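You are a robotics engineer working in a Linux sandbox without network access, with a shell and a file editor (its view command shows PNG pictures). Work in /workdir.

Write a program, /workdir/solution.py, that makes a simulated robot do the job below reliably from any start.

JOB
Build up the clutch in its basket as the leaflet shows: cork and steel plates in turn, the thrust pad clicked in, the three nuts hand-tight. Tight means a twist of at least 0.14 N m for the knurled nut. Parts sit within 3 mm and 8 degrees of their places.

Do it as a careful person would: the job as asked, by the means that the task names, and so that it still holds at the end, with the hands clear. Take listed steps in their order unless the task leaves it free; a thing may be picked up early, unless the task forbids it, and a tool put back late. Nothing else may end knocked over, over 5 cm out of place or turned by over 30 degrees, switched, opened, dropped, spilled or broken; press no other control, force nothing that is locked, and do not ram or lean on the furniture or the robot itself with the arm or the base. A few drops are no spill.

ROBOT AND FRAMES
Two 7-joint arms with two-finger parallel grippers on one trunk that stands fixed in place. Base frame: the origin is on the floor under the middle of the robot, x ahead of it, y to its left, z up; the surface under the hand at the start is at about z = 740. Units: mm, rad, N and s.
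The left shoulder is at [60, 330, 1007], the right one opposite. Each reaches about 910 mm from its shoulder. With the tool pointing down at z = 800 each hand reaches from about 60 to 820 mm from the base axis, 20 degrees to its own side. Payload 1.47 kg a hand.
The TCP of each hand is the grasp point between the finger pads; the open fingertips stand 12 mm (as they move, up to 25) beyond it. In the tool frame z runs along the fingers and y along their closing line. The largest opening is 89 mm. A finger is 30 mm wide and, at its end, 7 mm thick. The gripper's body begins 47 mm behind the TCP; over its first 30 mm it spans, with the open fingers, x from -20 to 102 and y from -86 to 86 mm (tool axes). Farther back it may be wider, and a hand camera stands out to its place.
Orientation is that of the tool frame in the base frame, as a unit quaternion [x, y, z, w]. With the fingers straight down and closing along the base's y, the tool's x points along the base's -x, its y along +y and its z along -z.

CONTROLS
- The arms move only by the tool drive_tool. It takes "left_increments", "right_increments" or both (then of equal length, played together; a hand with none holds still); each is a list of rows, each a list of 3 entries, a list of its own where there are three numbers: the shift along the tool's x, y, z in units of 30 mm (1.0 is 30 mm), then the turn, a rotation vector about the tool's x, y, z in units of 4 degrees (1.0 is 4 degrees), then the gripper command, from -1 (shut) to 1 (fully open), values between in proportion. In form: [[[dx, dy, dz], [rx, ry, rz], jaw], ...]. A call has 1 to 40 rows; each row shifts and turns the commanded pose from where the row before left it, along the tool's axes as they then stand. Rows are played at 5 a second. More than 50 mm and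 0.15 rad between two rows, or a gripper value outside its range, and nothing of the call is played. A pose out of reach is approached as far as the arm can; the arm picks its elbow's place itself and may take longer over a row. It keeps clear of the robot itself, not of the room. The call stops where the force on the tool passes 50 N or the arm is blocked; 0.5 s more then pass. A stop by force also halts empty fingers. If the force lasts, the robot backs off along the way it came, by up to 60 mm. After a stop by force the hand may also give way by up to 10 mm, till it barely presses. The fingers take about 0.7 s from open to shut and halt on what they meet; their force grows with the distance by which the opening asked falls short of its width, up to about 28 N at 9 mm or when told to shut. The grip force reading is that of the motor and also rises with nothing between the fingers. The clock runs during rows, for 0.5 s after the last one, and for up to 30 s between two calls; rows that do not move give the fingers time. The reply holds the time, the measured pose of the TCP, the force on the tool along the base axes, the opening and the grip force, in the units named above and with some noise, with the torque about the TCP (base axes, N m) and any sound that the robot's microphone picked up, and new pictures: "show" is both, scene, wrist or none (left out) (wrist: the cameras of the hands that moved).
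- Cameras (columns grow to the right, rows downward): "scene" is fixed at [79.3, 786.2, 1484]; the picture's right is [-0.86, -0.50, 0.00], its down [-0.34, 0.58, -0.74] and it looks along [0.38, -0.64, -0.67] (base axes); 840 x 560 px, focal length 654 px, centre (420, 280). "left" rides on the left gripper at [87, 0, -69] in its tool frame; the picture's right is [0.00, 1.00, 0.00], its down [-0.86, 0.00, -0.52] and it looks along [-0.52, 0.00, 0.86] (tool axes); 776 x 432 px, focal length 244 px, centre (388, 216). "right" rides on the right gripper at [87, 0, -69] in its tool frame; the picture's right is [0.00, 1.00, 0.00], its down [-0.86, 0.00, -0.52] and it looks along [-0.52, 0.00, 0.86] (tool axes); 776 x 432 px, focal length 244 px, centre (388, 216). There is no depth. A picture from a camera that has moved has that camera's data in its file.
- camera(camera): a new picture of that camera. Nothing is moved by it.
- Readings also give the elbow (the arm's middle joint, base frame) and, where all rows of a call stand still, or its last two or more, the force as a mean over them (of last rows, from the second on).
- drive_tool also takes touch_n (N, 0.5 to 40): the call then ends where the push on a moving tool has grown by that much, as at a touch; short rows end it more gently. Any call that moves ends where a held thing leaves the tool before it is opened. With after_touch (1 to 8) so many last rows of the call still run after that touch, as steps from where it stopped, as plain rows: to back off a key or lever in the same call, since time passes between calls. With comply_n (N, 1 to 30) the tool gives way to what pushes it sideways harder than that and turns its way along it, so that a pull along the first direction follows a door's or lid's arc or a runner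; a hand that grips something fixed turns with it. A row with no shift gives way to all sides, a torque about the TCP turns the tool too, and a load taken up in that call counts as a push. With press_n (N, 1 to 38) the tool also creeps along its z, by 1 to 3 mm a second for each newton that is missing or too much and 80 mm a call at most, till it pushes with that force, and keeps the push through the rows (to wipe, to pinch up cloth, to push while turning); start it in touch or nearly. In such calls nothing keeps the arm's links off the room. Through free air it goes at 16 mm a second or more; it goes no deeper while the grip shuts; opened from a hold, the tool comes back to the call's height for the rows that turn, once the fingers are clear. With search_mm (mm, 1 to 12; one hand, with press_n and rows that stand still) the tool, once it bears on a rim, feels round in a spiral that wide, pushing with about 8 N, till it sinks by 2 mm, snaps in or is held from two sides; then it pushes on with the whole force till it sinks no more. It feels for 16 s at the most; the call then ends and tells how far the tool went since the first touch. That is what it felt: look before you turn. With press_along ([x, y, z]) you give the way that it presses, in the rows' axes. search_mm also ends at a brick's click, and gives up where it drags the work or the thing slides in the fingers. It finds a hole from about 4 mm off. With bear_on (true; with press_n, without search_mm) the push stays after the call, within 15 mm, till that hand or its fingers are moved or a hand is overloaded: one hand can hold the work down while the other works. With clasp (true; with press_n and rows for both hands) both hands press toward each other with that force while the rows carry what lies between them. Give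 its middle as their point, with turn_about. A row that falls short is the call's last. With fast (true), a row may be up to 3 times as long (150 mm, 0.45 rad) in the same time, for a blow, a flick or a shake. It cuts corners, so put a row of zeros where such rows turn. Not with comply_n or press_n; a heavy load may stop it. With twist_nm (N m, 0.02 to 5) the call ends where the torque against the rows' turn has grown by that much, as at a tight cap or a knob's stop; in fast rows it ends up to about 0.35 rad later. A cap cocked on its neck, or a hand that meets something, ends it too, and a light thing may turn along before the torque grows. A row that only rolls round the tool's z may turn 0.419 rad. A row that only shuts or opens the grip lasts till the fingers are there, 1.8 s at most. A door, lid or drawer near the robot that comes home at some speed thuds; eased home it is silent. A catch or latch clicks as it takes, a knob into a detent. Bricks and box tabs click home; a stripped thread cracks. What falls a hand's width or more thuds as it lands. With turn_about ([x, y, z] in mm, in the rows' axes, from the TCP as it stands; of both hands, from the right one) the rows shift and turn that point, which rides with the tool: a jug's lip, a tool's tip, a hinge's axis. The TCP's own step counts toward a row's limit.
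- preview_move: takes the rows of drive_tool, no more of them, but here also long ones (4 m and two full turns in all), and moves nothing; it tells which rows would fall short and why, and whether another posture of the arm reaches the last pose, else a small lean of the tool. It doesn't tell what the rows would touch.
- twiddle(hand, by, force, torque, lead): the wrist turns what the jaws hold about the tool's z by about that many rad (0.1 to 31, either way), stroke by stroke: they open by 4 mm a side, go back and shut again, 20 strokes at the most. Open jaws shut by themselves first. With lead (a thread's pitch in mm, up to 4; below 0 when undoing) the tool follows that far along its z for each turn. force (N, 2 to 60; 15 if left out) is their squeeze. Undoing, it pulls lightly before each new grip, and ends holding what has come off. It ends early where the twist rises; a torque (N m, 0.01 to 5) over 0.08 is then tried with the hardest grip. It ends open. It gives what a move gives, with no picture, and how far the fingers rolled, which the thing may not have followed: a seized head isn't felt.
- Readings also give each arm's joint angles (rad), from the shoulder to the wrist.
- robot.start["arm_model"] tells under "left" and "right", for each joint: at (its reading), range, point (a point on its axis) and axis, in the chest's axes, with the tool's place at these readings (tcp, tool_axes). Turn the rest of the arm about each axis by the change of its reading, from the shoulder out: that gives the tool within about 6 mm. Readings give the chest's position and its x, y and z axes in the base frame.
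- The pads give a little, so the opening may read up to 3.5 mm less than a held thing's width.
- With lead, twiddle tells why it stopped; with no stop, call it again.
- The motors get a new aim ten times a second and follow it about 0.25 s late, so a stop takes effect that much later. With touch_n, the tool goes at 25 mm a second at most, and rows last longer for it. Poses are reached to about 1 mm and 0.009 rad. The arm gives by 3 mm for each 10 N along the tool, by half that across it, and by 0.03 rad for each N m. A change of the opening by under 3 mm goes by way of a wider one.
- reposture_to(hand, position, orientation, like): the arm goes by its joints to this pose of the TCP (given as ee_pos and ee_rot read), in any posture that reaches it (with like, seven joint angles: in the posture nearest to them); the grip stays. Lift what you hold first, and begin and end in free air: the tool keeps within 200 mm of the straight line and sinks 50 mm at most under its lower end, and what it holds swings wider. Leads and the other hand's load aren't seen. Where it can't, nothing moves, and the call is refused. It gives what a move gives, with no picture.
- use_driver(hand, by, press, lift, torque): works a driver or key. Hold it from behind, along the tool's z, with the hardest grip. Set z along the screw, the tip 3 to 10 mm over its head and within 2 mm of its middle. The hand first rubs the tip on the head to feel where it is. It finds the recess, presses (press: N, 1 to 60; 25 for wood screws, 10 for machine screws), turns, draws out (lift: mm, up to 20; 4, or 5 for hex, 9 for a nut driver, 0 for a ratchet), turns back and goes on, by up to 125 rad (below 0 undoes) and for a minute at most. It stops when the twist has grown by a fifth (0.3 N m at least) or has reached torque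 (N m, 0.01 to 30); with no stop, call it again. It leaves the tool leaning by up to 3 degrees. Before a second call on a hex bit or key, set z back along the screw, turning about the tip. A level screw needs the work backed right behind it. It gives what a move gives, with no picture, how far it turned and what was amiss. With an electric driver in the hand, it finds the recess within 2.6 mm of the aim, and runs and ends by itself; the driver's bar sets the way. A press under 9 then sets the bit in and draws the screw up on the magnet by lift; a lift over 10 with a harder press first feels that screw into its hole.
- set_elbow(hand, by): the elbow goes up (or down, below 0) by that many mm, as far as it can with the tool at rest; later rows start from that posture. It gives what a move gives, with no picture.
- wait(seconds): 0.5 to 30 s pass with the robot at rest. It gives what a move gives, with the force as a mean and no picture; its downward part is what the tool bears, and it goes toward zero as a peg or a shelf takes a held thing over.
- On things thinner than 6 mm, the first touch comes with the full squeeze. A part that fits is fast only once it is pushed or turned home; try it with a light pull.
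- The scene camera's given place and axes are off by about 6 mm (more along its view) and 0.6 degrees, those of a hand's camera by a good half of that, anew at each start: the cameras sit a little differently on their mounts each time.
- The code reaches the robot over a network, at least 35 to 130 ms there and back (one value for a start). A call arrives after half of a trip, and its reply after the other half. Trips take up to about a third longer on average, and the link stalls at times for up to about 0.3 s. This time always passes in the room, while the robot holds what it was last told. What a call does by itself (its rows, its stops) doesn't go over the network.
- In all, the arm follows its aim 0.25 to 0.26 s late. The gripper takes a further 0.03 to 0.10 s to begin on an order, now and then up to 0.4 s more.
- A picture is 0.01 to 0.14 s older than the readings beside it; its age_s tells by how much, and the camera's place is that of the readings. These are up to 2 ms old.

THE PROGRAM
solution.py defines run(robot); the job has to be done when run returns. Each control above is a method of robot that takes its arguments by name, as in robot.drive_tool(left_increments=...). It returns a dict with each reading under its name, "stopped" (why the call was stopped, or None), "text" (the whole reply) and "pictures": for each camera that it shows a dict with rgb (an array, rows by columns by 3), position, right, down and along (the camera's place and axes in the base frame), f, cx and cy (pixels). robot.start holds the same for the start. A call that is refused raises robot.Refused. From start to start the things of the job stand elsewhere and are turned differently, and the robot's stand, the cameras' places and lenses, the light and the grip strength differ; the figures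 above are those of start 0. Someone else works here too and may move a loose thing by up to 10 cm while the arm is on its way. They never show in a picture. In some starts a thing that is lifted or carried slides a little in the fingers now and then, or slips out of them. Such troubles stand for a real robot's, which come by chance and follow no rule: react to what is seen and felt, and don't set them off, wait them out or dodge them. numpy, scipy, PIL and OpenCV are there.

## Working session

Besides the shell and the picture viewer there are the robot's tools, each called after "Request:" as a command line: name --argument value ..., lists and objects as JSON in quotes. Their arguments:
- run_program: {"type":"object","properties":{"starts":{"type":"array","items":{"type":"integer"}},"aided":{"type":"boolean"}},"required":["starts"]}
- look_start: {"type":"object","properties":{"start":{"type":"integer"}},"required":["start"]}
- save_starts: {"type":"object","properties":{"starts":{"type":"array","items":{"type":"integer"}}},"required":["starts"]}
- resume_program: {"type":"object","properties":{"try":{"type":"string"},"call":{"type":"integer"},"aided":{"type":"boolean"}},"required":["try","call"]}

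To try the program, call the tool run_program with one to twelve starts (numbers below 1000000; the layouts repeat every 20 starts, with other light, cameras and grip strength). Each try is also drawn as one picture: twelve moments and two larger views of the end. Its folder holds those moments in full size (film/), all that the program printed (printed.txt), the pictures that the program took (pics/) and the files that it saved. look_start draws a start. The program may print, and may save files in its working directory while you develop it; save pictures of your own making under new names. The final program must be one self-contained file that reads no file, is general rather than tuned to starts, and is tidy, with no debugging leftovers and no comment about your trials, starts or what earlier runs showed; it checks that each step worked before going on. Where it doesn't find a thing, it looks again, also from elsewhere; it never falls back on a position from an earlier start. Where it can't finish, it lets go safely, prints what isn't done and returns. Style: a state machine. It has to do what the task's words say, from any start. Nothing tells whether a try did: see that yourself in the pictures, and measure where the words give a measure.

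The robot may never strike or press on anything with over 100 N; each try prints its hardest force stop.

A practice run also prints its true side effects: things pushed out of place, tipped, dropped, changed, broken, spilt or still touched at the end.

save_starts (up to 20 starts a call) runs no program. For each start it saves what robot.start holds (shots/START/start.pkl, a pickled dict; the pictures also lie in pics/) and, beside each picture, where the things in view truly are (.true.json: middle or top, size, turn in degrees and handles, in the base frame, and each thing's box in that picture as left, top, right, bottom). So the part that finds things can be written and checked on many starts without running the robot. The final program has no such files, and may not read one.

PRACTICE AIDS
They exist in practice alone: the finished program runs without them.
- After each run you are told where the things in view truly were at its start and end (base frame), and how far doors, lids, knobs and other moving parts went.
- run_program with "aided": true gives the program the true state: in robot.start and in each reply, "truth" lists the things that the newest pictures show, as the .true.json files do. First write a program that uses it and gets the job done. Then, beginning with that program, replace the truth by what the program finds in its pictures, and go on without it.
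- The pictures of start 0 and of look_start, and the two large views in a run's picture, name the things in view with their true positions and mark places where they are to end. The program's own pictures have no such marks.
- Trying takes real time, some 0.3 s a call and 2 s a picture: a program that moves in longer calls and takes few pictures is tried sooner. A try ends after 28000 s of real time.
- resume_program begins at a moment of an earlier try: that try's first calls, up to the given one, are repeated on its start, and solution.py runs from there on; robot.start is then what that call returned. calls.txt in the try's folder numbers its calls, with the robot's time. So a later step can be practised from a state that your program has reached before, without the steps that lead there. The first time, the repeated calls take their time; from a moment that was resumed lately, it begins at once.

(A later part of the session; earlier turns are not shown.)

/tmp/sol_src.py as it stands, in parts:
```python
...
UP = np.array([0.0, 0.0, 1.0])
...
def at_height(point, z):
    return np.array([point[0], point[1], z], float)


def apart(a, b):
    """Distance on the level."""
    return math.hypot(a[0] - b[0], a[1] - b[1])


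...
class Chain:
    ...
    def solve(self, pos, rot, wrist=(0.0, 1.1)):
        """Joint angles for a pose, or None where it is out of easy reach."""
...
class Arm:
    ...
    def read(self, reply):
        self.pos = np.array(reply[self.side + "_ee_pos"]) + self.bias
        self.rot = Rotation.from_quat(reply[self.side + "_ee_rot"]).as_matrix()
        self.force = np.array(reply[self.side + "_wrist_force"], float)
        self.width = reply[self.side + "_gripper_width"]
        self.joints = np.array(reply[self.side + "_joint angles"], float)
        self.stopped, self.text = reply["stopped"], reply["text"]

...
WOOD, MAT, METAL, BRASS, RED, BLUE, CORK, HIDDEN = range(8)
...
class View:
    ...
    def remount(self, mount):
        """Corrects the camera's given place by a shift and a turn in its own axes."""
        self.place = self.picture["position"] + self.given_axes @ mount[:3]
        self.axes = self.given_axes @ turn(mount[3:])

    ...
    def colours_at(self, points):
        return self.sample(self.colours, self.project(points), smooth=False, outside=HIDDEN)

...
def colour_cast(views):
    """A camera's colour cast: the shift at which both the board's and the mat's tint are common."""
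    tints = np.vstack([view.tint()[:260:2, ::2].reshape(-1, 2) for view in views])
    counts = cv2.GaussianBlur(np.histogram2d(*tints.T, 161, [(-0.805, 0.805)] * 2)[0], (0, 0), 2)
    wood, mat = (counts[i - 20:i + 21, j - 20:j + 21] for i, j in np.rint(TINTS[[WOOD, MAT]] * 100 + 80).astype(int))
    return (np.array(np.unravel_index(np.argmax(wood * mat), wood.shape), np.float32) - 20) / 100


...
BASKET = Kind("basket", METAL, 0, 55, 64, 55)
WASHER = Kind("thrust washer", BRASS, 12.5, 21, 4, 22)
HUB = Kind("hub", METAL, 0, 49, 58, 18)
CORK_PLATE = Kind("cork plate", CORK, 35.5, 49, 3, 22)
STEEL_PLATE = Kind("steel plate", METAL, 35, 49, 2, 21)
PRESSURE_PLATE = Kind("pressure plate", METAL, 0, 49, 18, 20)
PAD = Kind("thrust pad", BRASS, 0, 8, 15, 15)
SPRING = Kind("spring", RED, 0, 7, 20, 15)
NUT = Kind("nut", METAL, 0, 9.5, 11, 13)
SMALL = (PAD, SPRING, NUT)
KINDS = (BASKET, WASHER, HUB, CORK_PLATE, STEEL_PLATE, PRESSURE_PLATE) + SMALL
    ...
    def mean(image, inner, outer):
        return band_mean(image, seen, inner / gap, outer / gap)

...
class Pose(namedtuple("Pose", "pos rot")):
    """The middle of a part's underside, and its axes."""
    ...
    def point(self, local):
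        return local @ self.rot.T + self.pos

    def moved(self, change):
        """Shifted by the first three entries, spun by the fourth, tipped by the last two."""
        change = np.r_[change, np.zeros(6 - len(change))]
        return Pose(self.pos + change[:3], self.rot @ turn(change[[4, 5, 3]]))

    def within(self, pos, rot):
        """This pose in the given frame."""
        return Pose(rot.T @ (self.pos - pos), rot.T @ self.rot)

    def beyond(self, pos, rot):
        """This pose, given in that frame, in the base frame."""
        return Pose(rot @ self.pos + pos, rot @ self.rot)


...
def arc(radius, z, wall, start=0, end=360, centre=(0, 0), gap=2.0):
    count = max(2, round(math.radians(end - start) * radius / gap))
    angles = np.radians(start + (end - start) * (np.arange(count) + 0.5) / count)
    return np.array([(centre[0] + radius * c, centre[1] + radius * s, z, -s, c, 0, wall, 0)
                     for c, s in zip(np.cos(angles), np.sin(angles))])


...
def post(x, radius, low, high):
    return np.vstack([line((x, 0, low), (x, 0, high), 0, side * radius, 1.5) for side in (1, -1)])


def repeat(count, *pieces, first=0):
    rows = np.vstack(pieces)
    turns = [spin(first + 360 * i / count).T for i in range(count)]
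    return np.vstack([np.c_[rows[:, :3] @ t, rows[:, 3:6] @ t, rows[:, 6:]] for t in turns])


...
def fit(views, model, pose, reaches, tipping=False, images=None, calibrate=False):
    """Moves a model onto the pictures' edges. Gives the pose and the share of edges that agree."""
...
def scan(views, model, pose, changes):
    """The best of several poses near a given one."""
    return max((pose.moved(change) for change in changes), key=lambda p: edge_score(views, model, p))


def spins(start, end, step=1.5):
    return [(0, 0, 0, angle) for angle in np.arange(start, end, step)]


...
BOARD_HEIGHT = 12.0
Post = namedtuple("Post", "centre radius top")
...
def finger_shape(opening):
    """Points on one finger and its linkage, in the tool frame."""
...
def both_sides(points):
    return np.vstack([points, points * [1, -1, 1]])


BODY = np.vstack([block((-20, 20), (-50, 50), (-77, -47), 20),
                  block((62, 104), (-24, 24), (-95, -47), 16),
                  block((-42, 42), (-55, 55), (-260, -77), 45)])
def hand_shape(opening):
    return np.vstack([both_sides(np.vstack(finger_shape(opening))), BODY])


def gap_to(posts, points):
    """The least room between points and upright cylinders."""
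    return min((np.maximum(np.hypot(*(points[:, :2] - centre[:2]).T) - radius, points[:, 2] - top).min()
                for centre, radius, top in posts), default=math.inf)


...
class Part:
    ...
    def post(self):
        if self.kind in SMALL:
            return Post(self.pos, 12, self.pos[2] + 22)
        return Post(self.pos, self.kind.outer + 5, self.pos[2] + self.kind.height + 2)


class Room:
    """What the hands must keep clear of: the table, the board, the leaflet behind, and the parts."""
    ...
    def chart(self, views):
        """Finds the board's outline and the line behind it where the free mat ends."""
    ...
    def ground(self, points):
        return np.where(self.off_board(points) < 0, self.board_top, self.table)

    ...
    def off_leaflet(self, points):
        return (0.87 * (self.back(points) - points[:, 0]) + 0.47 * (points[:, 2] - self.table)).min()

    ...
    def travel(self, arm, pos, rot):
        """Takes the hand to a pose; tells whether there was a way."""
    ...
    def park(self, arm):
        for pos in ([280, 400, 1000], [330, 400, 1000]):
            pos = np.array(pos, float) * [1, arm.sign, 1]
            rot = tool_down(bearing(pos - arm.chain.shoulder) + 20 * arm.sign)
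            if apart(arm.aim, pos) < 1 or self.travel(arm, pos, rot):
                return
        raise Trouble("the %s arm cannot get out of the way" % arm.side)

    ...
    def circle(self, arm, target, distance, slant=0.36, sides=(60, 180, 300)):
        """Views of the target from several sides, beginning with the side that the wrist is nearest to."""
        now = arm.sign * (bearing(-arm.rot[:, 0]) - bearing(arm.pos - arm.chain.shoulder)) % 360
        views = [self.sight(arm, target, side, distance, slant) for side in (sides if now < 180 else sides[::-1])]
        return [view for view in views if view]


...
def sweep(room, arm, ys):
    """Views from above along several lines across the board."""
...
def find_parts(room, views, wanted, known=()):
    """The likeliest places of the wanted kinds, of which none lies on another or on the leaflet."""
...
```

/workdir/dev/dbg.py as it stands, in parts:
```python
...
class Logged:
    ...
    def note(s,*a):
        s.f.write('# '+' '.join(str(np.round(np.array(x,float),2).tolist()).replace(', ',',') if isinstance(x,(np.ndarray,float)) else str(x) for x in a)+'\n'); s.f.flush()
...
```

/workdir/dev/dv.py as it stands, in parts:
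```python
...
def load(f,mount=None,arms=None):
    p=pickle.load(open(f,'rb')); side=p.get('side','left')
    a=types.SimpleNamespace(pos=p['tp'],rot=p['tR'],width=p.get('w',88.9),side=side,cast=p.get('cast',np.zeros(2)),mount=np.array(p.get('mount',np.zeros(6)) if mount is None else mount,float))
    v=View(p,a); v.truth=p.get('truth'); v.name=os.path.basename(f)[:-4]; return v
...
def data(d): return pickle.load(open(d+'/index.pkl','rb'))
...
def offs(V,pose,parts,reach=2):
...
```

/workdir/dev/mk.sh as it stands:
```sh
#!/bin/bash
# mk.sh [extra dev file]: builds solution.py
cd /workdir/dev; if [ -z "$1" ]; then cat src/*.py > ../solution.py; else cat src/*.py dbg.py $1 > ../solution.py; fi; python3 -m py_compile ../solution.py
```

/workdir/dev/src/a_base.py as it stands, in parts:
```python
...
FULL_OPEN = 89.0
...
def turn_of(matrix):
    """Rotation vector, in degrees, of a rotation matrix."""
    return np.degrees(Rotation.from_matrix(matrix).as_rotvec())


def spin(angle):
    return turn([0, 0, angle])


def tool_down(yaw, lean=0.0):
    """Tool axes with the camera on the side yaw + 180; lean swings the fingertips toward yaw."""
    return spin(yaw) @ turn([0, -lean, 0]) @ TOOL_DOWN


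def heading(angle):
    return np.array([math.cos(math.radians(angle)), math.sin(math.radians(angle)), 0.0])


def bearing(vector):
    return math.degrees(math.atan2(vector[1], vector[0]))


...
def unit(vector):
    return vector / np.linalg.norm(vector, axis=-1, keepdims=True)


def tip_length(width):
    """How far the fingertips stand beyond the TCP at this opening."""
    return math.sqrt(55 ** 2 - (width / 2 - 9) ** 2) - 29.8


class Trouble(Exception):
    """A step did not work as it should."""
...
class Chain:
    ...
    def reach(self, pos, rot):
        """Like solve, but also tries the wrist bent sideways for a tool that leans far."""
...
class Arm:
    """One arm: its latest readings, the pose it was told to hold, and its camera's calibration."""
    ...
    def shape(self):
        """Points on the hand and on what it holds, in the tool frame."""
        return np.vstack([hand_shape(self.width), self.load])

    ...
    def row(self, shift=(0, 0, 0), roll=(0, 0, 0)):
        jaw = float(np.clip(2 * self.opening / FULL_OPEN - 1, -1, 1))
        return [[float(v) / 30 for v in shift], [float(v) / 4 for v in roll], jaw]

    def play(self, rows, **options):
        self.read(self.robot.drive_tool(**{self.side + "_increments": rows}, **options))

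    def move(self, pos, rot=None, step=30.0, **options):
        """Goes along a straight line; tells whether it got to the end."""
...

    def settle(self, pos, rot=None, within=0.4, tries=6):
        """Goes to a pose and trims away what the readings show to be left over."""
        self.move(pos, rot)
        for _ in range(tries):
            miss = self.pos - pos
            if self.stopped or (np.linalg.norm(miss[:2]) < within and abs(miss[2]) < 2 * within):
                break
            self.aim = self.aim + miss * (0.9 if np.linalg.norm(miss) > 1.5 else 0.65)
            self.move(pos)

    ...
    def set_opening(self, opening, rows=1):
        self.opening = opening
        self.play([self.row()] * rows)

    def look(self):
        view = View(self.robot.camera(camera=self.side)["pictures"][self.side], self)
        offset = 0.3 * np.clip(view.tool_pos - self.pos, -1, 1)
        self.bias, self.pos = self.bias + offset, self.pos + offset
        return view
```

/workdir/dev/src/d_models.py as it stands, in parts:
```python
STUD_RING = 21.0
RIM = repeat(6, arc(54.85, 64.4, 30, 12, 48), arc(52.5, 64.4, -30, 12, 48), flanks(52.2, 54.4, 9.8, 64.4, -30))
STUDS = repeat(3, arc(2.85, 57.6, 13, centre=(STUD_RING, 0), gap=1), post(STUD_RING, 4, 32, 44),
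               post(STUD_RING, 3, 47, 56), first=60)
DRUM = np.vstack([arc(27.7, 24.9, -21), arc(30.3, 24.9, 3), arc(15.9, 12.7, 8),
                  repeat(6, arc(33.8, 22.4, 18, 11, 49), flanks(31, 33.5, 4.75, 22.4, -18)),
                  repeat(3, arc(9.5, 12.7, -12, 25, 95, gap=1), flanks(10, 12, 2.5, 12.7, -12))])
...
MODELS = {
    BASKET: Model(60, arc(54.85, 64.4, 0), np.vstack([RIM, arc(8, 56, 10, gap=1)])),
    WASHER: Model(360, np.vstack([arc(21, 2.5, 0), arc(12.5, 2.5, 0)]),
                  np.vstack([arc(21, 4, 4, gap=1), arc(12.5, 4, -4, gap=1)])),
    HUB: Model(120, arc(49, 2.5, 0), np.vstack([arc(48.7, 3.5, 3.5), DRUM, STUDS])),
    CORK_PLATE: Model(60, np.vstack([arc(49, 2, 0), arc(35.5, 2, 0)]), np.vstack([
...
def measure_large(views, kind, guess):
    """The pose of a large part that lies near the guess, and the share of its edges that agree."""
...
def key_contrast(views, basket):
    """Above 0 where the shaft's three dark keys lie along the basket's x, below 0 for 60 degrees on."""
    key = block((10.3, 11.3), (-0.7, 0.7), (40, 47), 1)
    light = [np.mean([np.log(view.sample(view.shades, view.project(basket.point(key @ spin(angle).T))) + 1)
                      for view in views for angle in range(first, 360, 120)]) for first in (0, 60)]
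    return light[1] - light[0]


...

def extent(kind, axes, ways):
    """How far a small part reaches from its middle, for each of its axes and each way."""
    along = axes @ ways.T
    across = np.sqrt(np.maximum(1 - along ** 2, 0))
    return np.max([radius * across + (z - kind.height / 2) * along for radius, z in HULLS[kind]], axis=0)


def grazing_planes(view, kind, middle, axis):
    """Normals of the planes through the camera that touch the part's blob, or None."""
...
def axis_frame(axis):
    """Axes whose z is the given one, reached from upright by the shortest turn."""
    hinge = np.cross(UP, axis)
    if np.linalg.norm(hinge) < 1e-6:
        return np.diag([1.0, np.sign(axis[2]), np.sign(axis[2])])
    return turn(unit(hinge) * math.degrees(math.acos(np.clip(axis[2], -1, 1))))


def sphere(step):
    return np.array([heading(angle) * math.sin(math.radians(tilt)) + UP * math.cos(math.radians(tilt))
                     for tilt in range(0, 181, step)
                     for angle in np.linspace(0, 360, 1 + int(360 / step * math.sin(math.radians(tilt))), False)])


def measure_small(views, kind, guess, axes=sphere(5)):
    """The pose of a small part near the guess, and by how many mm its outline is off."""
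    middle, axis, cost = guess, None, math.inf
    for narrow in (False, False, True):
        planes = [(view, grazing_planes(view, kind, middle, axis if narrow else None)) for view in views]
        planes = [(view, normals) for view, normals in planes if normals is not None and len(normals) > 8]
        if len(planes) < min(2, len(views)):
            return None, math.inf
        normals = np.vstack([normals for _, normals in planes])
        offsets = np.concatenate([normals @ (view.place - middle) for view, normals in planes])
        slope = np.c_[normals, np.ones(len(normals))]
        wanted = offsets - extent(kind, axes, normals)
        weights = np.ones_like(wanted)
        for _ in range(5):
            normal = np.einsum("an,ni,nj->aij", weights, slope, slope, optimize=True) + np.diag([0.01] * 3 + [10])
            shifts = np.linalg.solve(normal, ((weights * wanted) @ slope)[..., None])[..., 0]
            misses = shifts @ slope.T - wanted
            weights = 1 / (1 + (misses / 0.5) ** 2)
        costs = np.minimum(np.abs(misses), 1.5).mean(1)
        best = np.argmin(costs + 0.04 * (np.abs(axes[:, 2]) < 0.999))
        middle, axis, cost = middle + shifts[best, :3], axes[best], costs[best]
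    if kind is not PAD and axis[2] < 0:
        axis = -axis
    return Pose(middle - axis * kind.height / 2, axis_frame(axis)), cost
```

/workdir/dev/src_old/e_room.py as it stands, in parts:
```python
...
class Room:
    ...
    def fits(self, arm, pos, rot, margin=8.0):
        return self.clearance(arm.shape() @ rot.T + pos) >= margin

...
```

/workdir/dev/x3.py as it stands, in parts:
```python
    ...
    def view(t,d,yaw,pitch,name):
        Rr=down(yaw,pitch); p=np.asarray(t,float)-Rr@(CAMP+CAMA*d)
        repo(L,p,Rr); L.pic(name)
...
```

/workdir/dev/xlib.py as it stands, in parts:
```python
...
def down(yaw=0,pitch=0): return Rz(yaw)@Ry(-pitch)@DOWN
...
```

View /workdir/v/a.png

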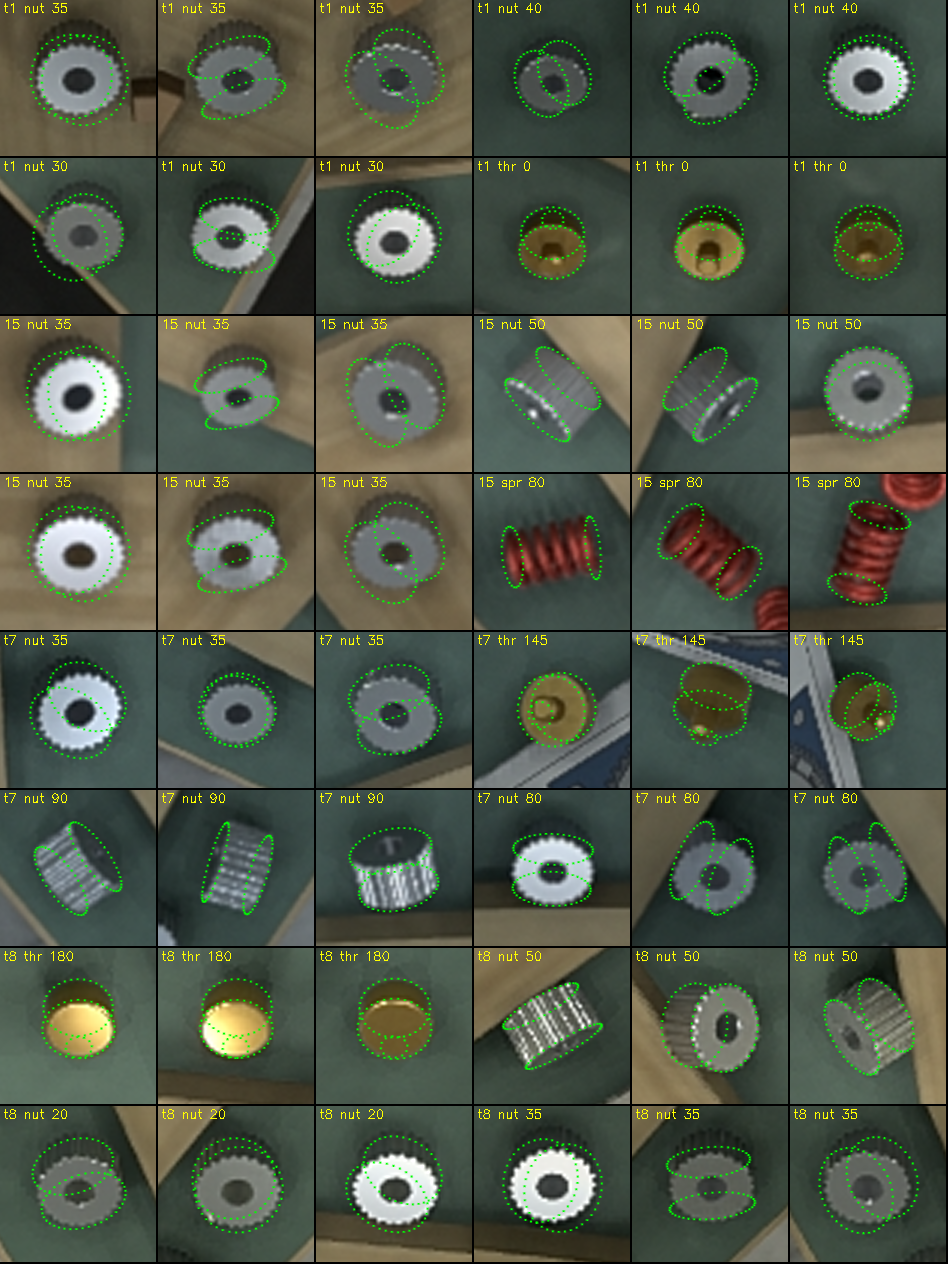

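```bash
cd /workdir/dev; python3 - <<'E'
p='src/d_models.py'; s=open(p).read()
a=s.index('def measure_small')
s=s[:a]+'''def fit_outline(views, kind, guess, floors, axes=sphere(5)):
    """The middle and the axis that best explain a small part's blobs, and how far off they are in mm."""
    middle, axis, cost = guess, None, math.inf
    plain = (np.abs(axes[:, 2]) > 0.999) | (np.abs(axes[:, 2]) < 0.001)
    for narrow in (False, False, True):
        planes = [(view, grazing_planes(view, kind, middle, axis if narrow else None)) for view in views]
        planes = [(view, normals) for view, normals in planes if normals is not None and len(normals) > 8]
        if len(planes) < min(2, len(views)):
            return guess, None, math.inf
        normals = np.vstack([normals for _, normals in planes])
        offsets = np.concatenate([normals @ (view.place - middle) for view, normals in planes])
        slope = np.c_[normals, np.ones(len(normals))]
        wanted = offsets - extent(kind, axes, normals)
        weights = np.ones_like(wanted)
        for _ in range(5):
            normal = np.einsum("an,ni,nj->aij", weights, slope, slope, optimize=True) + np.diag([0.01] * 3 + [10])
            shifts = np.linalg.solve(normal, ((weights * wanted) @ slope)[..., None])[..., 0]
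            misses = shifts @ slope.T - wanted
            weights = 1 / (1 + (misses / 0.5) ** 2)
        costs = np.minimum(np.abs(misses), 1.5).mean(1)
        lowest = middle[2] + shifts[:, 2:3] - extent(kind, axes, -UP[None])
        aloft = np.clip(np.abs(lowest - floors - 1).min(1) - 1.5, 0, 3)
        best = np.argmin(costs + 0.1 * aloft - 0.1 * plain)
        middle, axis, cost = middle + shifts[best, :3], axes[best], costs[best]
    return middle, axis, cost


def measure_small(views, kind, guess, floors):
    """The pose of a small part that rests near the guess, most likely on one of the floors; or None."""
    middle, axis, cost = fit_outline(views, kind, guess, floors)
    if axis is None or cost > 0.75:
        return None
    if kind is NUT:  # its wall mirrors the floor, so an upright nut is known by its face
        pose, share = fit(views, NUT_FACE, Pose(at_height(middle, middle[2] - 10), np.eye(3)), (6, 3, 2))
        if share > 0.6:
            middle, axis = pose.pos + UP * kind.height / 2, UP
    if kind is not PAD and axis[2] < 0:
        axis = -axis
    drops = middle[2] - extent(kind, axis[None], -UP[None])[0, 0] - floors
    drop = min(drops, key=abs)
    return Pose(middle - UP * drop * (abs(drop) < 3.5) - axis * kind.height / 2, axis_frame(axis))
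'''
s=s.replace('''

def extent(''','''NUT_FACE = np.vstack([arc(9.2, 11, 0, gap=1.5), arc(3, 11, 0, gap=0.5)])


def extent(''')
open(p,'w').write(s)
E
cat > t.py <<'E'
from dv import *
K={k.name:k for k in KINDS}; TN={'nut':'knurled nut','spring':'clutch spring','thrust pad':'thrust pad'}
ims=[]; F=np.array([740.,752])
for d in sorted(glob.glob('../runs/014_*')):
    for a,g,ns in data(d):
        if a not in TN: continue
        V=[load(f'{d}/v{n:04d}.pkl') for n in ns]; k=K[a]
        T=[t for v in V for t in v.truth if t['name']==TN[a] and apart(t['centre'],g)<20]
        t=T[-1] if T else None
        p=measure_small(V,k,g+UP*k.height/2,F); mid,ax,c=fit_outline(V,k,g+UP*k.height/2,F); ex=''
        if k is NUT:
            q,sh=fit(V, NUT_FACE, Pose(at_height(mid, mid[2] - 10), np.eye(3)), (6, 3, 2)); ex='face z %.1f share %.2f'%(q.pos[2],sh)
            if sh>0.6 and 0: offs(V,q,{'o':arc(9.2,11,0,gap=1),'h':arc(3,11,0,gap=.5)})
        if p is None: print(d[-7:],a,'None',g); continue
        m=p.point(UP*k.height/2)
        if k is not SPRING or p.tilt>0: print(d[-7:],a,g[:2].round(),'err',(m-t['centre']).round(1) if t else m.round(1),'tilt %.0f/%s cost %.2f'%(p.tilt,t and t['tilt'],c),ex)
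E
python3 t.py
```

```text
_start1 nut [ 344. -178.] err [0.4 0.3 0.2] tilt 0/0 cost 0.56 face z 751.6 share 0.89
_start1 nut [ 632. -128.] err [ 637.2 -131.1  745.2] tilt 0/None cost 0.44 face z 739.8 share 0.90
_start1 nut [209. -27.] err [-0.7 -0.   0.2] tilt 0/0 cost 0.40 face z 740.3 share 0.94
_start1 thrust pad [569.  12.] err [-0.2  0.   0. ] tilt 180/180 cost 0.18 
start15 nut [ 258. -220.] err [-0.7 -0.   0.2] tilt 0/0 cost 0.55 face z 752.0 share 0.96
start15 nut [233. -82.] err [235.2 -79.6 750.6] tilt 50/None cost 0.37 face z 740.4 share 0.32
start15 nut [275. -14.] err [0.9 0.6 0.2] tilt 0/0 cost 0.49 face z 752.6 share 0.96
start15 spring [221.  -3.] err [0.8 0.4 0. ] tilt 90/90 cost 0.52 
start15 thrust pad [427. 157.] err [1.  0.3 0.5] tilt 0/0 cost 0.35 
_start7 nut [ 265. -210.] err [-0.4  0.1  0.2] tilt 0/0 cost 0.49 face z 739.8 share 0.87
_start7 thrust pad [ 626. -124.] err [-0.7 -0.3 -0.7] tilt 145/136 cost 0.23 
_start7 nut [264. -73.] err [ 0.4 -0.3 -0.5] tilt 90/90 cost 0.48 face z 741.9 share 0.48
_start7 nut [269. -39.] err [275.7 -41.7 745.2] tilt 0/None cost 0.56 face z 740.7 share 0.89
_start8 thrust pad [ 722. -237.] err [-0.8 -0.1  0.5] tilt 0/0 cost 0.31 
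_start8 nut [705. -82.] err [-1.5 -0.4 -0.4] tilt 50/49 cost 0.41 face z 741.8 share 0.43
_start8 nut [369. -92.] err [370.4 -94.  745.2] tilt 0/None cost 0.49 face z 740.5 share 0.84
_start8 nut [369. -61.] err [366.5 -57.2 745.2] tilt 0/None cost 0.45 face z 740.7 share 0.88
```

```bash
cd /workdir/dev; python3 - <<'E'
p='src/d_models.py'; s=open(p).read()
s=s.replace('''    if axis is None or cost > 0.75:
        return None
    if kind is NUT:  # its''','''    if kind is NUT and axis is not None:  # its''').replace('''        if share > 0.6:
            middle, axis = pose.pos + UP * kind.height / 2, UP
''','''        if share > 0.68:
            middle, axis, cost = pose.pos + UP * kind.height / 2, UP, 0.0
    if cost > 0.75:
        return None
''')
open(p,'w').write(s)
p='src/a_base.py'; s=open(p).read()
s=s.replace('''    def settle(self''','''    def feel(self, pos, force=3.0):
        """Goes slowly toward a place until something is touched; tells how much of the way is left."""
        way = unit(pos - self.aim)
        self.move(pos, step=5, touch_n=force)
        return (pos - self.pos) @ way

    def press(self, force, rows, **options):
        """Plays rows while pushing down."""
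        self.play(rows, press_n=force, press_along=(self.aim_rot.T @ -UP).tolist(), **options)
        self.aim, self.aim_rot = self.pos, self.rot

    def wiggle(self, force, pivot, angle, shift):
        """Pushes down while rocking about an upright axis through the pivot and circling a little."""
        phases = np.linspace(0, 4 * math.pi, 25)
        size = np.sin(phases / 4)
        path = np.c_[shift * size * np.cos(1.5 * phases), shift * size * np.sin(1.5 * phases), 0 * size]
        steps = zip(np.diff(path, axis=0) @ self.aim_rot, np.outer(np.diff(angle * np.sin(phases)), self.aim_rot[2]))
        about = self.aim_rot.T @ (at_height(pivot, self.aim[2]) - self.aim)
        self.press(force, [self.row(*step) for step in steps], turn_about=about.tolist())

    def settle(self''')
open(p,'w').write(s)
E
cat > src/f_grips.py <<'E'


# ---------------------------------------------------------------- choosing a grip

# A hold, in the part's frame: the first closing line's direction and the angle to the next; how far out
# along that line and how high the fingertips go, and how much higher they may stay; the level of the
# part's own flange; the width held; and the sideways offsets that leave the fingers room in the clutch.
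Hold = namedtuple("Hold", "first period out height spare flange width offsets")
HOLDS = {
    WASHER: Hold(0, 15, 0, 0.5, 1.5, -99, 42, (0,)),
    HUB: Hold(30, 60, 0, 11, 3, 4, 67.8, (0,)),
    CORK_PLATE: Hold(0, 60, 43.6, -2, 3.5, -99, 22.8, (0,)),
    STEEL_PLATE: Hold(0, 60, 40.3, -2, 3, -99, 17.3, (0,)),
    PRESSURE_PLATE: Hold(-30, 120, 0, 9.5, 4, 8, 16.8, (9.5,)),
    PAD: Hold(0, 15, 0, 8, 2, -99, 16, (9.5,)),
    SPRING: Hold(0, 15, 0, 11, 3, -99, 14, (5, 0, 9.5)),
    NUT: Hold(0, 15, 0, 6, 1, -99, 19, (0,)),
}
RINGS = (CORK_PLATE, STEEL_PLATE)
PLAY = 13.0  # by how much the fingers stand wider than a part on their way in
Grip = namedtuple("Grip", "cost pos rot width ready")
LEANS = np.arange(-78, 41, 2)
UPS_IN_TOOL = np.array([tool_down(0, lean)[2] for lean in LEANS])


def toppled(kind, pose):
    return kind in SMALL and pose.tilt > 12


def set_downs(kind, held, width):
    """The leans at which a held small part touches down first, as (its tilt, lean, TCP height), best first."""
    lowest = UPS_IN_TOOL @ held.point(UP * kind.height / 2) - extent(kind, held.axis[None], -UPS_IN_TOOL)[0]
    tips, *links = finger_shape(width)
    clear = (((tips @ UPS_IN_TOOL.T).min(0) > lowest + 0.5)
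             & ((np.vstack(links + [BODY]) @ UPS_IN_TOOL.T).min(0) > lowest + 9))
    upright = np.clip(UPS_IN_TOOL @ held.axis, -1, 1)
    tilts = np.degrees(np.arccos(upright if kind is PAD else np.abs(upright)))
    return sorted(zip(tilts[clear], LEANS[clear], -lowest[clear]))


def doubtful(room, views, points):
    """The share of the points through which no view shows bare board or mat."""
    colours = np.array([view.colours_at(points) for view in views])
    free = (colours == MAT).any(0) | ((colours == WOOD).any(0) & (points[:, 2] > room.board_top))
    return 1 - free.mean()


def find_grips(room, views, part, pose):
    """All grips on a part that leave the hand clear, the best first."""
    kind, frame, hold = part.kind, pose, HOLDS[part.kind]
    if toppled(kind, pose):
        frame = Pose(pose.point(UP * (10.5 if kind is PAD else kind.height / 2)), spin(bearing(pose.axis) + 90))
        hold = Hold(0, 15 if pose.tilt > 168 else 180, 0, -4.5, 2.5, -99, hold.width, ())
    offsets = (0,) if kind in RINGS + (HUB,) else (0, 5, -5, 9.5, -9.5, 12, -12)
    hand = np.vstack([hand_shape(hold.width), hand_shape(hold.width + PLAY)])
    tip = finger_shape(hold.width + PLAY)[0]
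    tips = both_sides(tip[tip[:, 2] == tip[:, 2].max()])
    posts, grips = [post for post in room.posts(part) if apart(post.centre, pose.pos) < 250], []
    for angle, side, lean, offset in itertools.product(
            range(hold.first, hold.first + 360, hold.period), (90, -90), (0, 12, -12, 24, -24, 36, -36), offsets):
        if offset < 0 and hold.period == 15:
            continue
        rot = frame.rot @ tool_down(angle + side, lean)
        pos = (frame.point(heading(angle) * hold.out + UP * hold.height)
               - rot @ (offset * np.sign(side), 0, tip_length(hold.width)))
        points = hand @ rot.T + pos
        lift = max(0, (room.ground(points) + 1 - points[:, 2]).max(),
                   hold.flange + 1.5 - ((points - frame.pos) @ frame.axis).min())
        if lift > hold.spare:
            continue
        pos, points = pos + lift * frame.axis, points + lift * frame.axis
        gap = min(gap_to(posts, points), room.off_leaflet(points) + 3)
        if gap < 0:
            continue
        ready = lean == 0 and offset in hold.offsets
        cost = (hold.offsets.index(offset) if ready else 20 + abs(offset) / 6) + abs(lean) / 4 + max(0, 8 - gap)
        if kind not in (HUB, PRESSURE_PLATE):
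            cost += 150 * doubtful(room, views, tips @ rot.T + pos)
        if kind in RINGS:
            cost += 8 * abs(rot[:, 1] @ room.board.rot[:, 1])
        if kind in SMALL and not ready:
            ways = set_downs(kind, pose.within(pos, rot), hold.width)
            cost += ways[0][0] if ways else math.inf
        if cost < math.inf:
            grips.append(Grip(cost, pos, rot, hold.width, ready))
    return sorted(grips, key=lambda grip: grip.cost)


def outline_points(kind, pose):
    """Points round a part, for keeping it clear while it is carried."""
    return np.vstack([pose.point(arc(kind.outer + 6 * (kind is CORK_PLATE), z, 0, gap=8)[:, :3])
                      for z in (0, kind.height)])
E
cat > src/g_job.py <<'E'


# ---------------------------------------------------------------- the clutch

STEPS = [WASHER, HUB] + [CORK_PLATE, STEEL_PLATE] * 3 + [CORK_PLATE, PRESSURE_PLATE, PAD] + [SPRING] * 3 + [NUT] * 3
# heights over the board: of each step's seat, of the tight spots on the way there, and of the approach
SEATS = [34, 38, 41.5, 44.5, 46.5, 49.5, 51.5, 54.5, 56.5, 59.5, 71.5] + [67.5] * 3 + [96] * 3
GATES = {WASHER: (50,), HUB: (67, 58), CORK_PLATE: (67,), STEEL_PLATE: (67,), PRESSURE_PLATE: (98, 85),
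         PAD: (79.5,), SPRING: (98,), NUT: (98,)}
HOVER = 112.0
STUD_ENDS = repeat(3, arc(2.85, 57.6, 13, centre=(STUD_RING, 0), gap=0.5), post(STUD_RING, 3, 52, 57), first=60)


class Clutch:
    """The assembly so far: how many steps are done, and how the basket and the hub stand."""

    def __init__(self):
        self.done = 0
        self.basket = self.hub = None

    @property
    def next_kind(self):
        return STEPS[self.done]

    def has(self, kind):
        return kind in STEPS[:self.done]

    def centre(self, height):
        return self.basket.pos + UP * height

    def stud(self, index):
        return self.hub.point(heading(60 + 120 * index) * STUD_RING)

    def posts(self):
        """The assembly as the hands pass it by."""
        return [Post(self.basket.pos, 60, self.centre(66)[2])] + [
            Post(self.basket.pos, 31, self.centre(97)[2])] * self.has(HUB)

    def inner_posts(self):
        """What stands in the fingers' way within the assembly, the place of the next part left out."""
        posts, count = [], STEPS[:self.done].count
        for index in range(3 * self.has(HUB)):
            if self.next_kind not in (SPRING, NUT) or index != count(self.next_kind):
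                posts.append(Post(self.stud(index), 9.5 if index < count(NUT) else 4, self.centre(96)[2]))
                posts += [Post(self.stud(index), 7, self.centre(88)[2])] * (index < count(SPRING))
        return posts + [Post(self.basket.pos, 8.4, self.centre(86.5)[2])] * self.has(PAD)

    def seats(self):
        """The poses in which the next part fits."""
        kind, place = self.next_kind, self.centre(SEATS[self.done])
        if kind in (SPRING, NUT):
            place = at_height(self.stud(STEPS[:self.done].count(kind)), place[2])
        first = self.hub.yaw if kind in (STEEL_PLATE, PRESSURE_PLATE) else self.basket.yaw
        period = 10 if kind in SMALL + (WASHER,) else MODELS[kind].period
        return [Pose(place, spin(first + angle)) for angle in range(0, 360, period)]

    def follow(self, views):
        """Measures the basket and the hub anew; tells whether they stand near where they were."""
        basket, share = fit(views, RIM, self.basket, (3, 2, 1.5))
        if share < 0.5 or apart(basket.pos, self.basket.pos) > 3:
            return False
        self.basket = Pose(at_height(basket.pos, self.basket.pos[2]), basket.rot)
        if self.hub is not None:
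            edges = STUD_ENDS if self.has(PRESSURE_PLATE) else np.vstack([DRUM, STUDS])
            hub = scan(views, edges, Pose(self.centre(SEATS[1]), self.hub.rot), spins(-12, 12.1, 1))
            self.hub, share = fit(views, edges, hub, (2, 1.5))
        return share > 0.3


# ---------------------------------------------------------------- the job


class Job:
    """A state machine: each state is a method that returns the next state."""

    def __init__(self, robot):
        self.robot = robot
        self.left, self.right = Arm(robot, "left"), Arm(robot, "right")
        self.room, self.clutch = Room(), Clutch()
        self.arm = self.left
        self.part = self.pose = self.held = self.grip = None
        self.views, self.stands, self.blocked = [], [], []
        self.troubles = 0

    def run(self):
        state = self.overview
        while state:
            try:
                state = state()
            except (Trouble, self.robot.Refused) as trouble:
                print("trouble:", trouble)
                return

    def use(self, arm):
        """Gives the table to one arm."""
        if arm is not self.arm:
            self.room.park(self.arm)
        self.arm = arm

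    def arm_for(self, pos):
        left, right = (apart(pos, arm.chain.shoulder) for arm in (self.left, self.right))
        return self.left if (left < 680 and pos[1] > -165) or left < right else self.right

    # ------------------------------------------------------------ getting to know the table

    def overview(self):
        self.room.park(self.right)
        if not self.room.travel(self.left, np.array([380.0, 100.0, 1050.0]), tool_down(0)):
            raise Trouble("the left hand cannot get over the table")
        view = self.left.look()
        self.left.cast = colour_cast([view])
        self.room.chart([view])
        return self.survey

    def survey(self):
        room, self.views = self.room, []
        for arm, lines in ((self.left, (0, 200, 380)), (self.right, (-190, -390))):
            self.use(arm)
            self.views += sweep(room, arm, room.board.pos[1] + np.array(lines))
        room.chart(self.views)
        room.parts = find_parts(room, self.views, [BASKET] + STEPS[self.clutch.done:])
        return self.calibrate

    def calibrate(self):
        plates = [part for part in self.room.parts if part.kind is STEEL_PLATE]
        plates.sort(key=lambda part: max(apart(part.pos, arm.chain.shoulder) for arm in (self.left, self.right)))
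        for arm in (self.right, self.left):
            self.use(arm)
            if not any(calibrate(self.room, arm, plate) for plate in plates):
                raise Trouble("the %s camera could not be calibrated" % arm.side)
        for view in self.views:
            view.remount(view.arm.mount)
        self.room.chart(self.views)
        return self.find_basket

    def find_basket(self):
        part = next((part for part in self.room.parts if part.kind is BASKET), None)
        if part is None:
            raise Trouble("the basket is not in sight")
        part.pos = at_height(part.pos, self.room.board_top)
        views = self.room.circle(self.left, part.pos + UP * 55, 145)
        basket, share = measure_large(views, BASKET, part.pos)
        if share < 0.5:
            raise Trouble("the basket could not be measured")
        if key_contrast(views, basket) < 0:
            basket = basket.moved((0, 0, 0, 60))
        self.room.parts.remove(part)
        self.room.table = basket.pos[2] - BOARD_HEIGHT
        self.clutch.basket = basket
        return self.choose

    # ------------------------------------------------------------ taking a part

    def choose(self):
        self.room.fixed = self.clutch.posts()
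        if self.clutch.done == len(STEPS):
            return self.finish
        parts = [part for part in self.room.parts if part.kind is self.clutch.next_kind]
        if not parts:
            raise Trouble("no %s is in sight" % self.clutch.next_kind.name)
        self.part = min(parts, key=lambda part: apart(part.pos, self.left.chain.shoulder))
        return self.examine

    def measure(self, views, kind, guess):
        if kind in SMALL:
            floors = np.array([self.room.table, self.room.board_top])
            return measure_small(views, kind, guess + UP * kind.height / 2, floors)
        pose, share = measure_large(views, kind, guess)
        return pose if share > 0.5 else None

    def examine(self):
        part, kind = self.part, self.part.kind
        self.use(self.arm_for(part.pos))
        self.arm.set_opening(FULL_OPEN)
        stand = (135, 0.7) if kind in SMALL else (145, 0.36)
        self.views = self.room.circle(self.arm, part.pos + UP * kind.height / 2, *stand)
        self.pose = self.measure(self.views, kind, part.pos) if len(self.views) > 1 else None
        if self.pose is None:
            raise Trouble("the %s is not where it was seen" % kind.name)
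        part.pos = self.pose.point(UP * kind.height / 2) - UP * kind.height / 2
        self.blocked = []
        return self.approach

    def approach(self):
        arm = self.arm
        for grip in find_grips(self.room, self.views, self.part, self.pose):
            if any(np.linalg.norm(turn_of(rot.T @ grip.rot)) < 25 for rot in self.blocked):
                continue
            if arm.chain.reach(grip.pos, grip.rot) is None:
                continue
            if any(self.room.travel(arm, grip.pos + UP * rise, grip.rot) for rise in (30, 50, 75, 100)):
                self.grip = grip
                return self.grasp
        raise Trouble("no grip on the %s is within reach" % self.part.kind.name)

    def grasp(self):
        arm, grip, kind, above = self.arm, self.grip, self.part.kind, self.arm.aim
        arm.set_opening(grip.width + PLAY)
        near = grip.pos + UP * min(above[2] - grip.pos[2], 16 if kind in SMALL + (HUB, PRESSURE_PLATE) else 8)
        if arm.feel(near) < 1.5:
            arm.settle(near)
            arm.feel(grip.pos)
        if arm.pos[2] > grip.pos[2] + 1.5 + HOLDS[kind].spare / 3:
            arm.move(above)
            self.blocked.append(grip.rot)
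            return self.approach
        arm.settle(grip.pos)
        arm.set_opening(0, rows=2)
        if not -4 < arm.width - grip.width < 2.5:
            raise Trouble("the grip on the %s is %.0f mm wide" % (kind.name, arm.width))
        held = self.pose.within(arm.pos, arm.rot)
        out = math.copysign(HOLDS[kind].out, held.pos[1])
        self.held = Pose(held.pos + (0, out - held.point(UP * kind.height / 2)[1], 0), held.rot)
        arm.load = outline_points(kind, self.held)
        self.room.parts.remove(self.part)
        if kind in RINGS and self.pose.pos[2] > self.room.board_top + 5:
            self.stands.append(self.pose.pos)
        arm.move(grip.pos + UP * 8, step=4)
        arm.move(at_height(above, max(above[2], grip.pos[2] + 40)), step=15)
        return self.carry if grip.ready and arm is self.left else self.set_down

    def let_go(self, rise):
        arm = self.arm
        arm.set_opening(self.grip.width + 7, rows=3)
        self.held, arm.load = None, np.zeros((0, 3))
        arm.move(arm.aim + UP * 6, step=3)
        arm.move(at_height(arm.aim, max(rise, arm.aim[2])), step=15)

    # ------------------------------------------------------------ putting it where it can be taken well

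    def set_down(self):
        arm, room, kind, held = self.arm, self.room, self.part.kind, self.held
        spots = [at_height(stand, room.board_top) if kind in SMALL else stand for stand in self.stands]
        spots = [spot for spot in spots if self.arm_for(spot) is self.left
                 and gap_to(room.posts(), spot[None]) > max(kind.outer + 8, 30)]
        spots.sort(key=lambda spot: abs(apart(spot, self.left.chain.shoulder) - 520))
        middle = held.point(UP * kind.height / 2)
        if kind in SMALL:
            turns = [(tool_down(yaw, lean), height) for _, lean, height in set_downs(kind, held, self.grip.width)[::2]
                     for yaw in range(0, 360, 15)]
        else:
            turns = [(spin(yaw) @ held.rot.T, -(held.rot.T @ held.pos)[2]) for yaw in range(0, 360, 15)]
            turns.sort(key=lambda pair: abs(pair[0][1, 1]))
        for (rot, height), spot in itertools.product(turns, spots):
            pos = at_height(spot - rot @ middle, spot[2] + height)
            points = arm.shape() @ rot.T + pos
            if min(gap_to(room.posts(), points), room.off_leaflet(points)) < 8 or arm.chain.reach(pos, rot) is None:
                continue
            if room.travel(arm, pos + UP * 30, rot):
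                arm.move(pos + UP * 6, step=8)
                arm.feel(pos - UP * 4, force=2)
                self.let_go(pos[2] + 45)
                self.part.pos = spot
                room.parts.append(self.part)
                return self.examine
        raise Trouble("there is no place to put the %s down" % kind.name)

    # ------------------------------------------------------------ fitting it

    def tool_for(self, seat):
        """The tool's pose that puts the held part on a seat."""
        rot = seat.rot @ self.held.rot.T
        return seat.pos - rot @ self.held.pos, rot

    def carry(self):
        arm, clutch, options = self.left, self.clutch, []
        fingers = hand_shape(self.grip.width + 4)
        for index, seat in enumerate(clutch.seats()):
            pos, rot = self.tool_for(seat)
            pos = pos + UP * (GATES[self.part.kind][0] - SEATS[clutch.done]) * (self.part.kind in RINGS)
            joints = arm.chain.reach(pos, rot)
            if joints is not None:
                points = fingers @ rot.T + pos
                gap = min(gap_to(clutch.inner_posts(), points), self.room.off_leaflet(points) - 10, 4)
                options.append((0.3 * abs(joints[6]) - gap, index, pos, rot))
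        for _, self.seat_index, pos, rot in sorted(options, key=lambda option: option[0]):
            above = at_height(pos, clutch.centre(HOVER)[2] - (rot @ self.held.pos)[2])
            if self.room.travel(arm, above, rot):
                return self.sight_in
        raise Trouble("the %s cannot be brought over the basket" % self.part.kind.name)

    def sight_in(self):
        arm, kind = self.left, self.part.kind
        view = arm.look()
        if kind not in SMALL:
            guess = self.held.beyond(view.tool_pos, view.tool_rot)
            pose, share = fit([view], MODELS[kind].edges, guess, (4, 2, 1.5), tipping=True)
            self.held = pose.within(view.tool_pos, view.tool_rot)
        return self.lower

    def lower(self):
        arm, clutch, kind = self.left, self.clutch, self.part.kind
        pos, rot = self.tool_for(clutch.seats()[self.seat_index])
        arm.settle(at_height(pos, arm.aim[2]), rot)
        for gate in GATES[kind]:
            near = pos + UP * (gate - SEATS[clutch.done])
            if arm.feel(near) > 1.5:
                break
            arm.settle(near)
        if kind in RINGS:
            self.let_go(clutch.centre(HOVER + 25)[2])
            return self.tamp
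        self.goal = pos
        return self.click_in if kind is PAD else self.screw_on if kind is NUT else self.seat

    def seat(self):
        arm, goal = self.left, self.goal
        arm.feel(goal - UP * 2, force=4)
        if arm.pos[2] > goal[2] + 1.2:
            arm.press(10, [arm.row()] * 2, search_mm=3)
        if arm.pos[2] > goal[2] + 1.2:
            arm.wiggle(8, self.held.beyond(arm.pos, arm.rot).pos, 5, 1)
        if arm.pos[2] > goal[2] + 1.2:
            raise Trouble("the %s stays %.0f mm over its seat" % (self.part.kind.name, arm.pos[2] - goal[2]))
        if self.part.kind is HUB:
            self.clutch.hub = self.held.beyond(arm.pos, arm.rot)
        self.let_go(self.clutch.centre(HOVER + 25)[2])
        return self.inspect

    def tamp(self):
        arm, clutch = self.left, self.clutch
        arm.opening = 72
        goal = clutch.centre(SEATS[clutch.done] + self.part.kind.height + tip_length(72))
        arm.settle(at_height(goal, arm.aim[2]))
        arm.move(clutch.centre(72 + tip_length(72)), step=10)
        arm.feel(goal - UP * 2, force=5)
        if arm.pos[2] > goal[2] + 1.2:
            arm.wiggle(6, goal, 4, 1.5)
        if arm.pos[2] > goal[2] + 1.2:
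            raise Trouble("the %s stays %.0f mm over its seat" % (self.part.kind.name, arm.pos[2] - goal[2]))
        arm.move(clutch.centre(HOVER + 25), step=15)
        return self.inspect

    def click_in(self):
        arm = self.left
        arm.press(25, [arm.row()] * 2, search_mm=3)
        if arm.pos[2] > self.goal[2] + 1.2:
            raise Trouble("the thrust pad stays %.0f mm over its seat" % (arm.pos[2] - self.goal[2]))
        self.let_go(self.clutch.centre(HOVER + 25)[2])
        return self.inspect

    def screw_on(self):
        arm = self.left
        arm.feel(self.goal - UP * 3, force=3)
        for _ in range(6):
            arm.read(self.robot.twiddle(hand="left", by=25, force=15, torque=0.2, lead=1))
        arm.aim, arm.aim_rot = arm.pos, arm.rot
        self.let_go(self.clutch.centre(HOVER + 25)[2])
        return self.inspect

    def inspect(self):
        clutch = self.clutch
        clutch.done, self.troubles = clutch.done + 1, 0
        self.room.fixed = clutch.posts()
        self.left.set_opening(FULL_OPEN)
        views = self.room.circle(self.left, clutch.centre(65), 140, sides=(90, 270))
        if not clutch.follow(views):
            raise Trouble("the clutch is not where it stood")
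        return self.choose

    def finish(self):
        self.room.park(self.arm)
        print("The clutch is built up.")


def run(robot):
    Job(robot).run()
E
cat > d.py <<'E'

import time, functools, traceback
STOP=%STOP%; RESUME=%RESUME%
def _wrap(owner,name,show):
    g=owner if isinstance(owner,dict) else None
    f=g[name] if g else getattr(owner,name)
    @functools.wraps(f)
    def w(*a,**k):
        r=f(*a,**k); LOG.note(name,*show(r,a)); return r
    if g: g[name]=w
    else: setattr(owner,name,w)
def P(p): return 'None' if p is None else '%s yaw %.1f tilt %.1f'%(np.round(p.pos,1).tolist(),p.yaw,p.tilt)
_wrap(globals(),'measure_large',lambda r,a:(a[1].name,P(r[0]),r[1]))
_wrap(globals(),'measure_small',lambda r,a:(a[1].name,P(r)))
_wrap(globals(),'calibrate',lambda r,a:(r,a[1].mount))
_wrap(globals(),'find_parts',lambda r,a:([(p.kind.name[:4],int(p.pos[0]),int(p.pos[1])) for p in r],))
_wrap(Clutch,'follow',lambda r,a:(r,P(a[0].basket),P(a[0].hub)))
_fit=fit
def fit(views,model,pose,*a,**k):
    r=_fit(views,model,pose,*a,**k)
    if len(views)==1: LOG.note('fit1 d',pose.rot.T@(r[0].pos-pose.pos) if 0 else r[0].pos-pose.pos,turn_of(r[0].rot@pose.rot.T),r[1])
    return r
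class Pk(pickle.Pickler):
    def persistent_id(s,o):
        if o is LOG: return 'robot'
        if isinstance(o,Kind): return 'K'+o.name
        if isinstance(o,View): return 'view'
        if isinstance(o,Pose): return ('pose',o.pos.tolist(),o.rot.tolist())
        if isinstance(o,Post): return ('post',o.centre.tolist(),float(o.radius),float(o.top))
        if isinstance(o,Grip): return ('grip',float(o.cost),o.pos.tolist(),o.rot.tolist(),o.width,o.ready)
        if isinstance(o,type) and o.__name__ in ('Job','Arm','Chain','Room','Clutch','Part'): return 'C'+o.__name__
class Up(pickle.Unpickler):
    def persistent_load(s,i):
        if i=='robot': return LOG
        if i=='view': return None
        if i[0]=='pose': return Pose(np.array(i[1]),np.array(i[2]))
        if i[0]=='post': return Post(np.array(i[1]),i[2],i[3])
        if i[0]=='grip': return Grip(i[1],np.array(i[2]),np.array(i[3]),i[4],i[5])
        if i[0]=='K': return [k for k in KINDS if k.name==i[1:]][0]
        return globals()[i[1:]]
def _state(name):
    f=getattr(Job,name)
    @functools.wraps(f)
    def w(self,*a,**k):
        if name=='choose' and self.clutch.done>=STOP: return None
        extra=''
        if name=='grasp': g=self.grip; extra='cost %.1f ready %s'%(g.cost,g.ready)
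        LOG.note('==',name,'step',self.clutch.done,'call',LOG.n,extra)
        if name not in ('overview',):
            with open('st%04d_%s.pk'%(LOG.n,name),'wb') as fh: Pk(fh).dump(self)
        return f(self,*a,**k)
    setattr(Job,name,w)
for _n,_f in list(vars(Job).items()):
    if callable(_f) and _f.__code__.co_argcount==1 and not _n.startswith('_') and _n not in ('run',): _state(_n)
_print=print
def print(*a): _print(*a); LOG.note('!!',*a)
def run(robot):
    global LOG
    LOG=Logged(robot)
    if RESUME:
        old=Up(open(RESUME,'rb')).load(); job=Job(LOG)
        for k,v in vars(old).items(): setattr(job,k,v)
        LOG.n=int(RESUME.split('/st')[-1][:4]); job.overview=getattr(job,RESUME.split('/st')[-1][5:-3]); job.views=[]
    else: job=Job(LOG)
    job.run()
E
cat > dm.sh <<'E'
#!/bin/bash
# dm.sh [stop step] [resume state file]
cd /workdir/dev; R=None; [ -n "$2" ] && R="'$(ls /workdir/runs/$2)'"
sed "s|%STOP%|${1:-99}|; s|%RESUME%|$R|" d.py > /tmp/d_now.py; ./mk.sh /tmp/d_now.py; echo $R
E
chmod +x dm.sh; ./dm.sh 10
```

```text
None
```

Request:
run_program --starts '[5]' --aided true

```text
start 5: the program ran to its end; ended at 97 s after 77 calls; force stops 0; side effects: none; picture: runs/015_start5/film.png
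truly, at the start (base frame, mm): clutch basket middle [550.0, 70.0, 784.0], turned -90.0 degrees; thrust washer middle [608.0, 170.0, 762.0], turned -90.0 degrees; clutch hub middle [398.0, 70.0, 781.0], turned -70.0 degrees; cork plate middle [415.0, 260.0, 761.0], turned -60.0 degrees; steel plate middle [415.0, -120.0, 761.0], turned -78.0 degrees; cork plate middle [565.0, 260.0, 761.0], turned -63.0 degrees; steel plate middle [565.0, -120.0, 761.0], turned -107.0 degrees; cork plate middle [415.0, 400.0, 761.0], turned -57.0 degrees; steel plate middle [565.0, -260.0, 761.0], turned -40.0 degrees; cork plate middle [565.0, 400.0, 761.0], turned -61.0 degrees; pressure plate middle [415.0, -260.0, 769.0], turned -75.0 degrees; clutch spring middle [305.0, 187.0, 750.0], turned 117.0 degrees; clutch spring middle [576.0, -27.0, 762.0], turned 156.0 degrees; clutch spring middle [307.0, 304.0, 750.0], turned -134.0 degrees; thrust pad middle [641.0, 17.0, 759.0], turned -83.0 degrees; knurled nut middle [393.0, -37.0, 757.0], turned 72.0 degrees
truly, at the end (base frame, mm): clutch basket middle [550.0, 70.0, 784.0], turned -90.0 degrees; thrust washer middle [608.0, 170.0, 762.0], turned -90.0 degrees; clutch hub middle [398.0, 70.0, 781.0], turned -70.0 degrees; cork plate middle [415.0, 260.0, 761.0], turned -60.0 degrees; steel plate middle [415.0, -120.0, 761.0], turned -78.0 degrees; cork plate middle [565.0, 260.0, 761.0], turned -63.0 degrees; steel plate middle [565.0, -120.0, 761.0], turned -107.0 degrees; cork plate middle [415.0, 400.0, 761.0], turned -57.0 degrees; steel plate middle [565.0, -260.0, 761.0], turned -40.0 degrees; cork plate middle [565.0, 400.0, 761.0], turned -61.0 degrees; pressure plate middle [415.0, -260.0, 769.0], turned -75.0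 degrees; clutch spring middle [305.0, 187.0, 750.0], turned 117.0 degrees; clutch spring middle [576.0, -27.0, 762.0], turned 156.0 degrees; clutch spring middle [307.0, 304.0, 750.0], turned -134.0 degrees; thrust pad middle [641.0, 17.0, 759.0], turned -83.0 degrees; knurled nut middle [393.0, -37.0, 757.0], turned 72.0 degrees
trouble: the basket could not be measured
```

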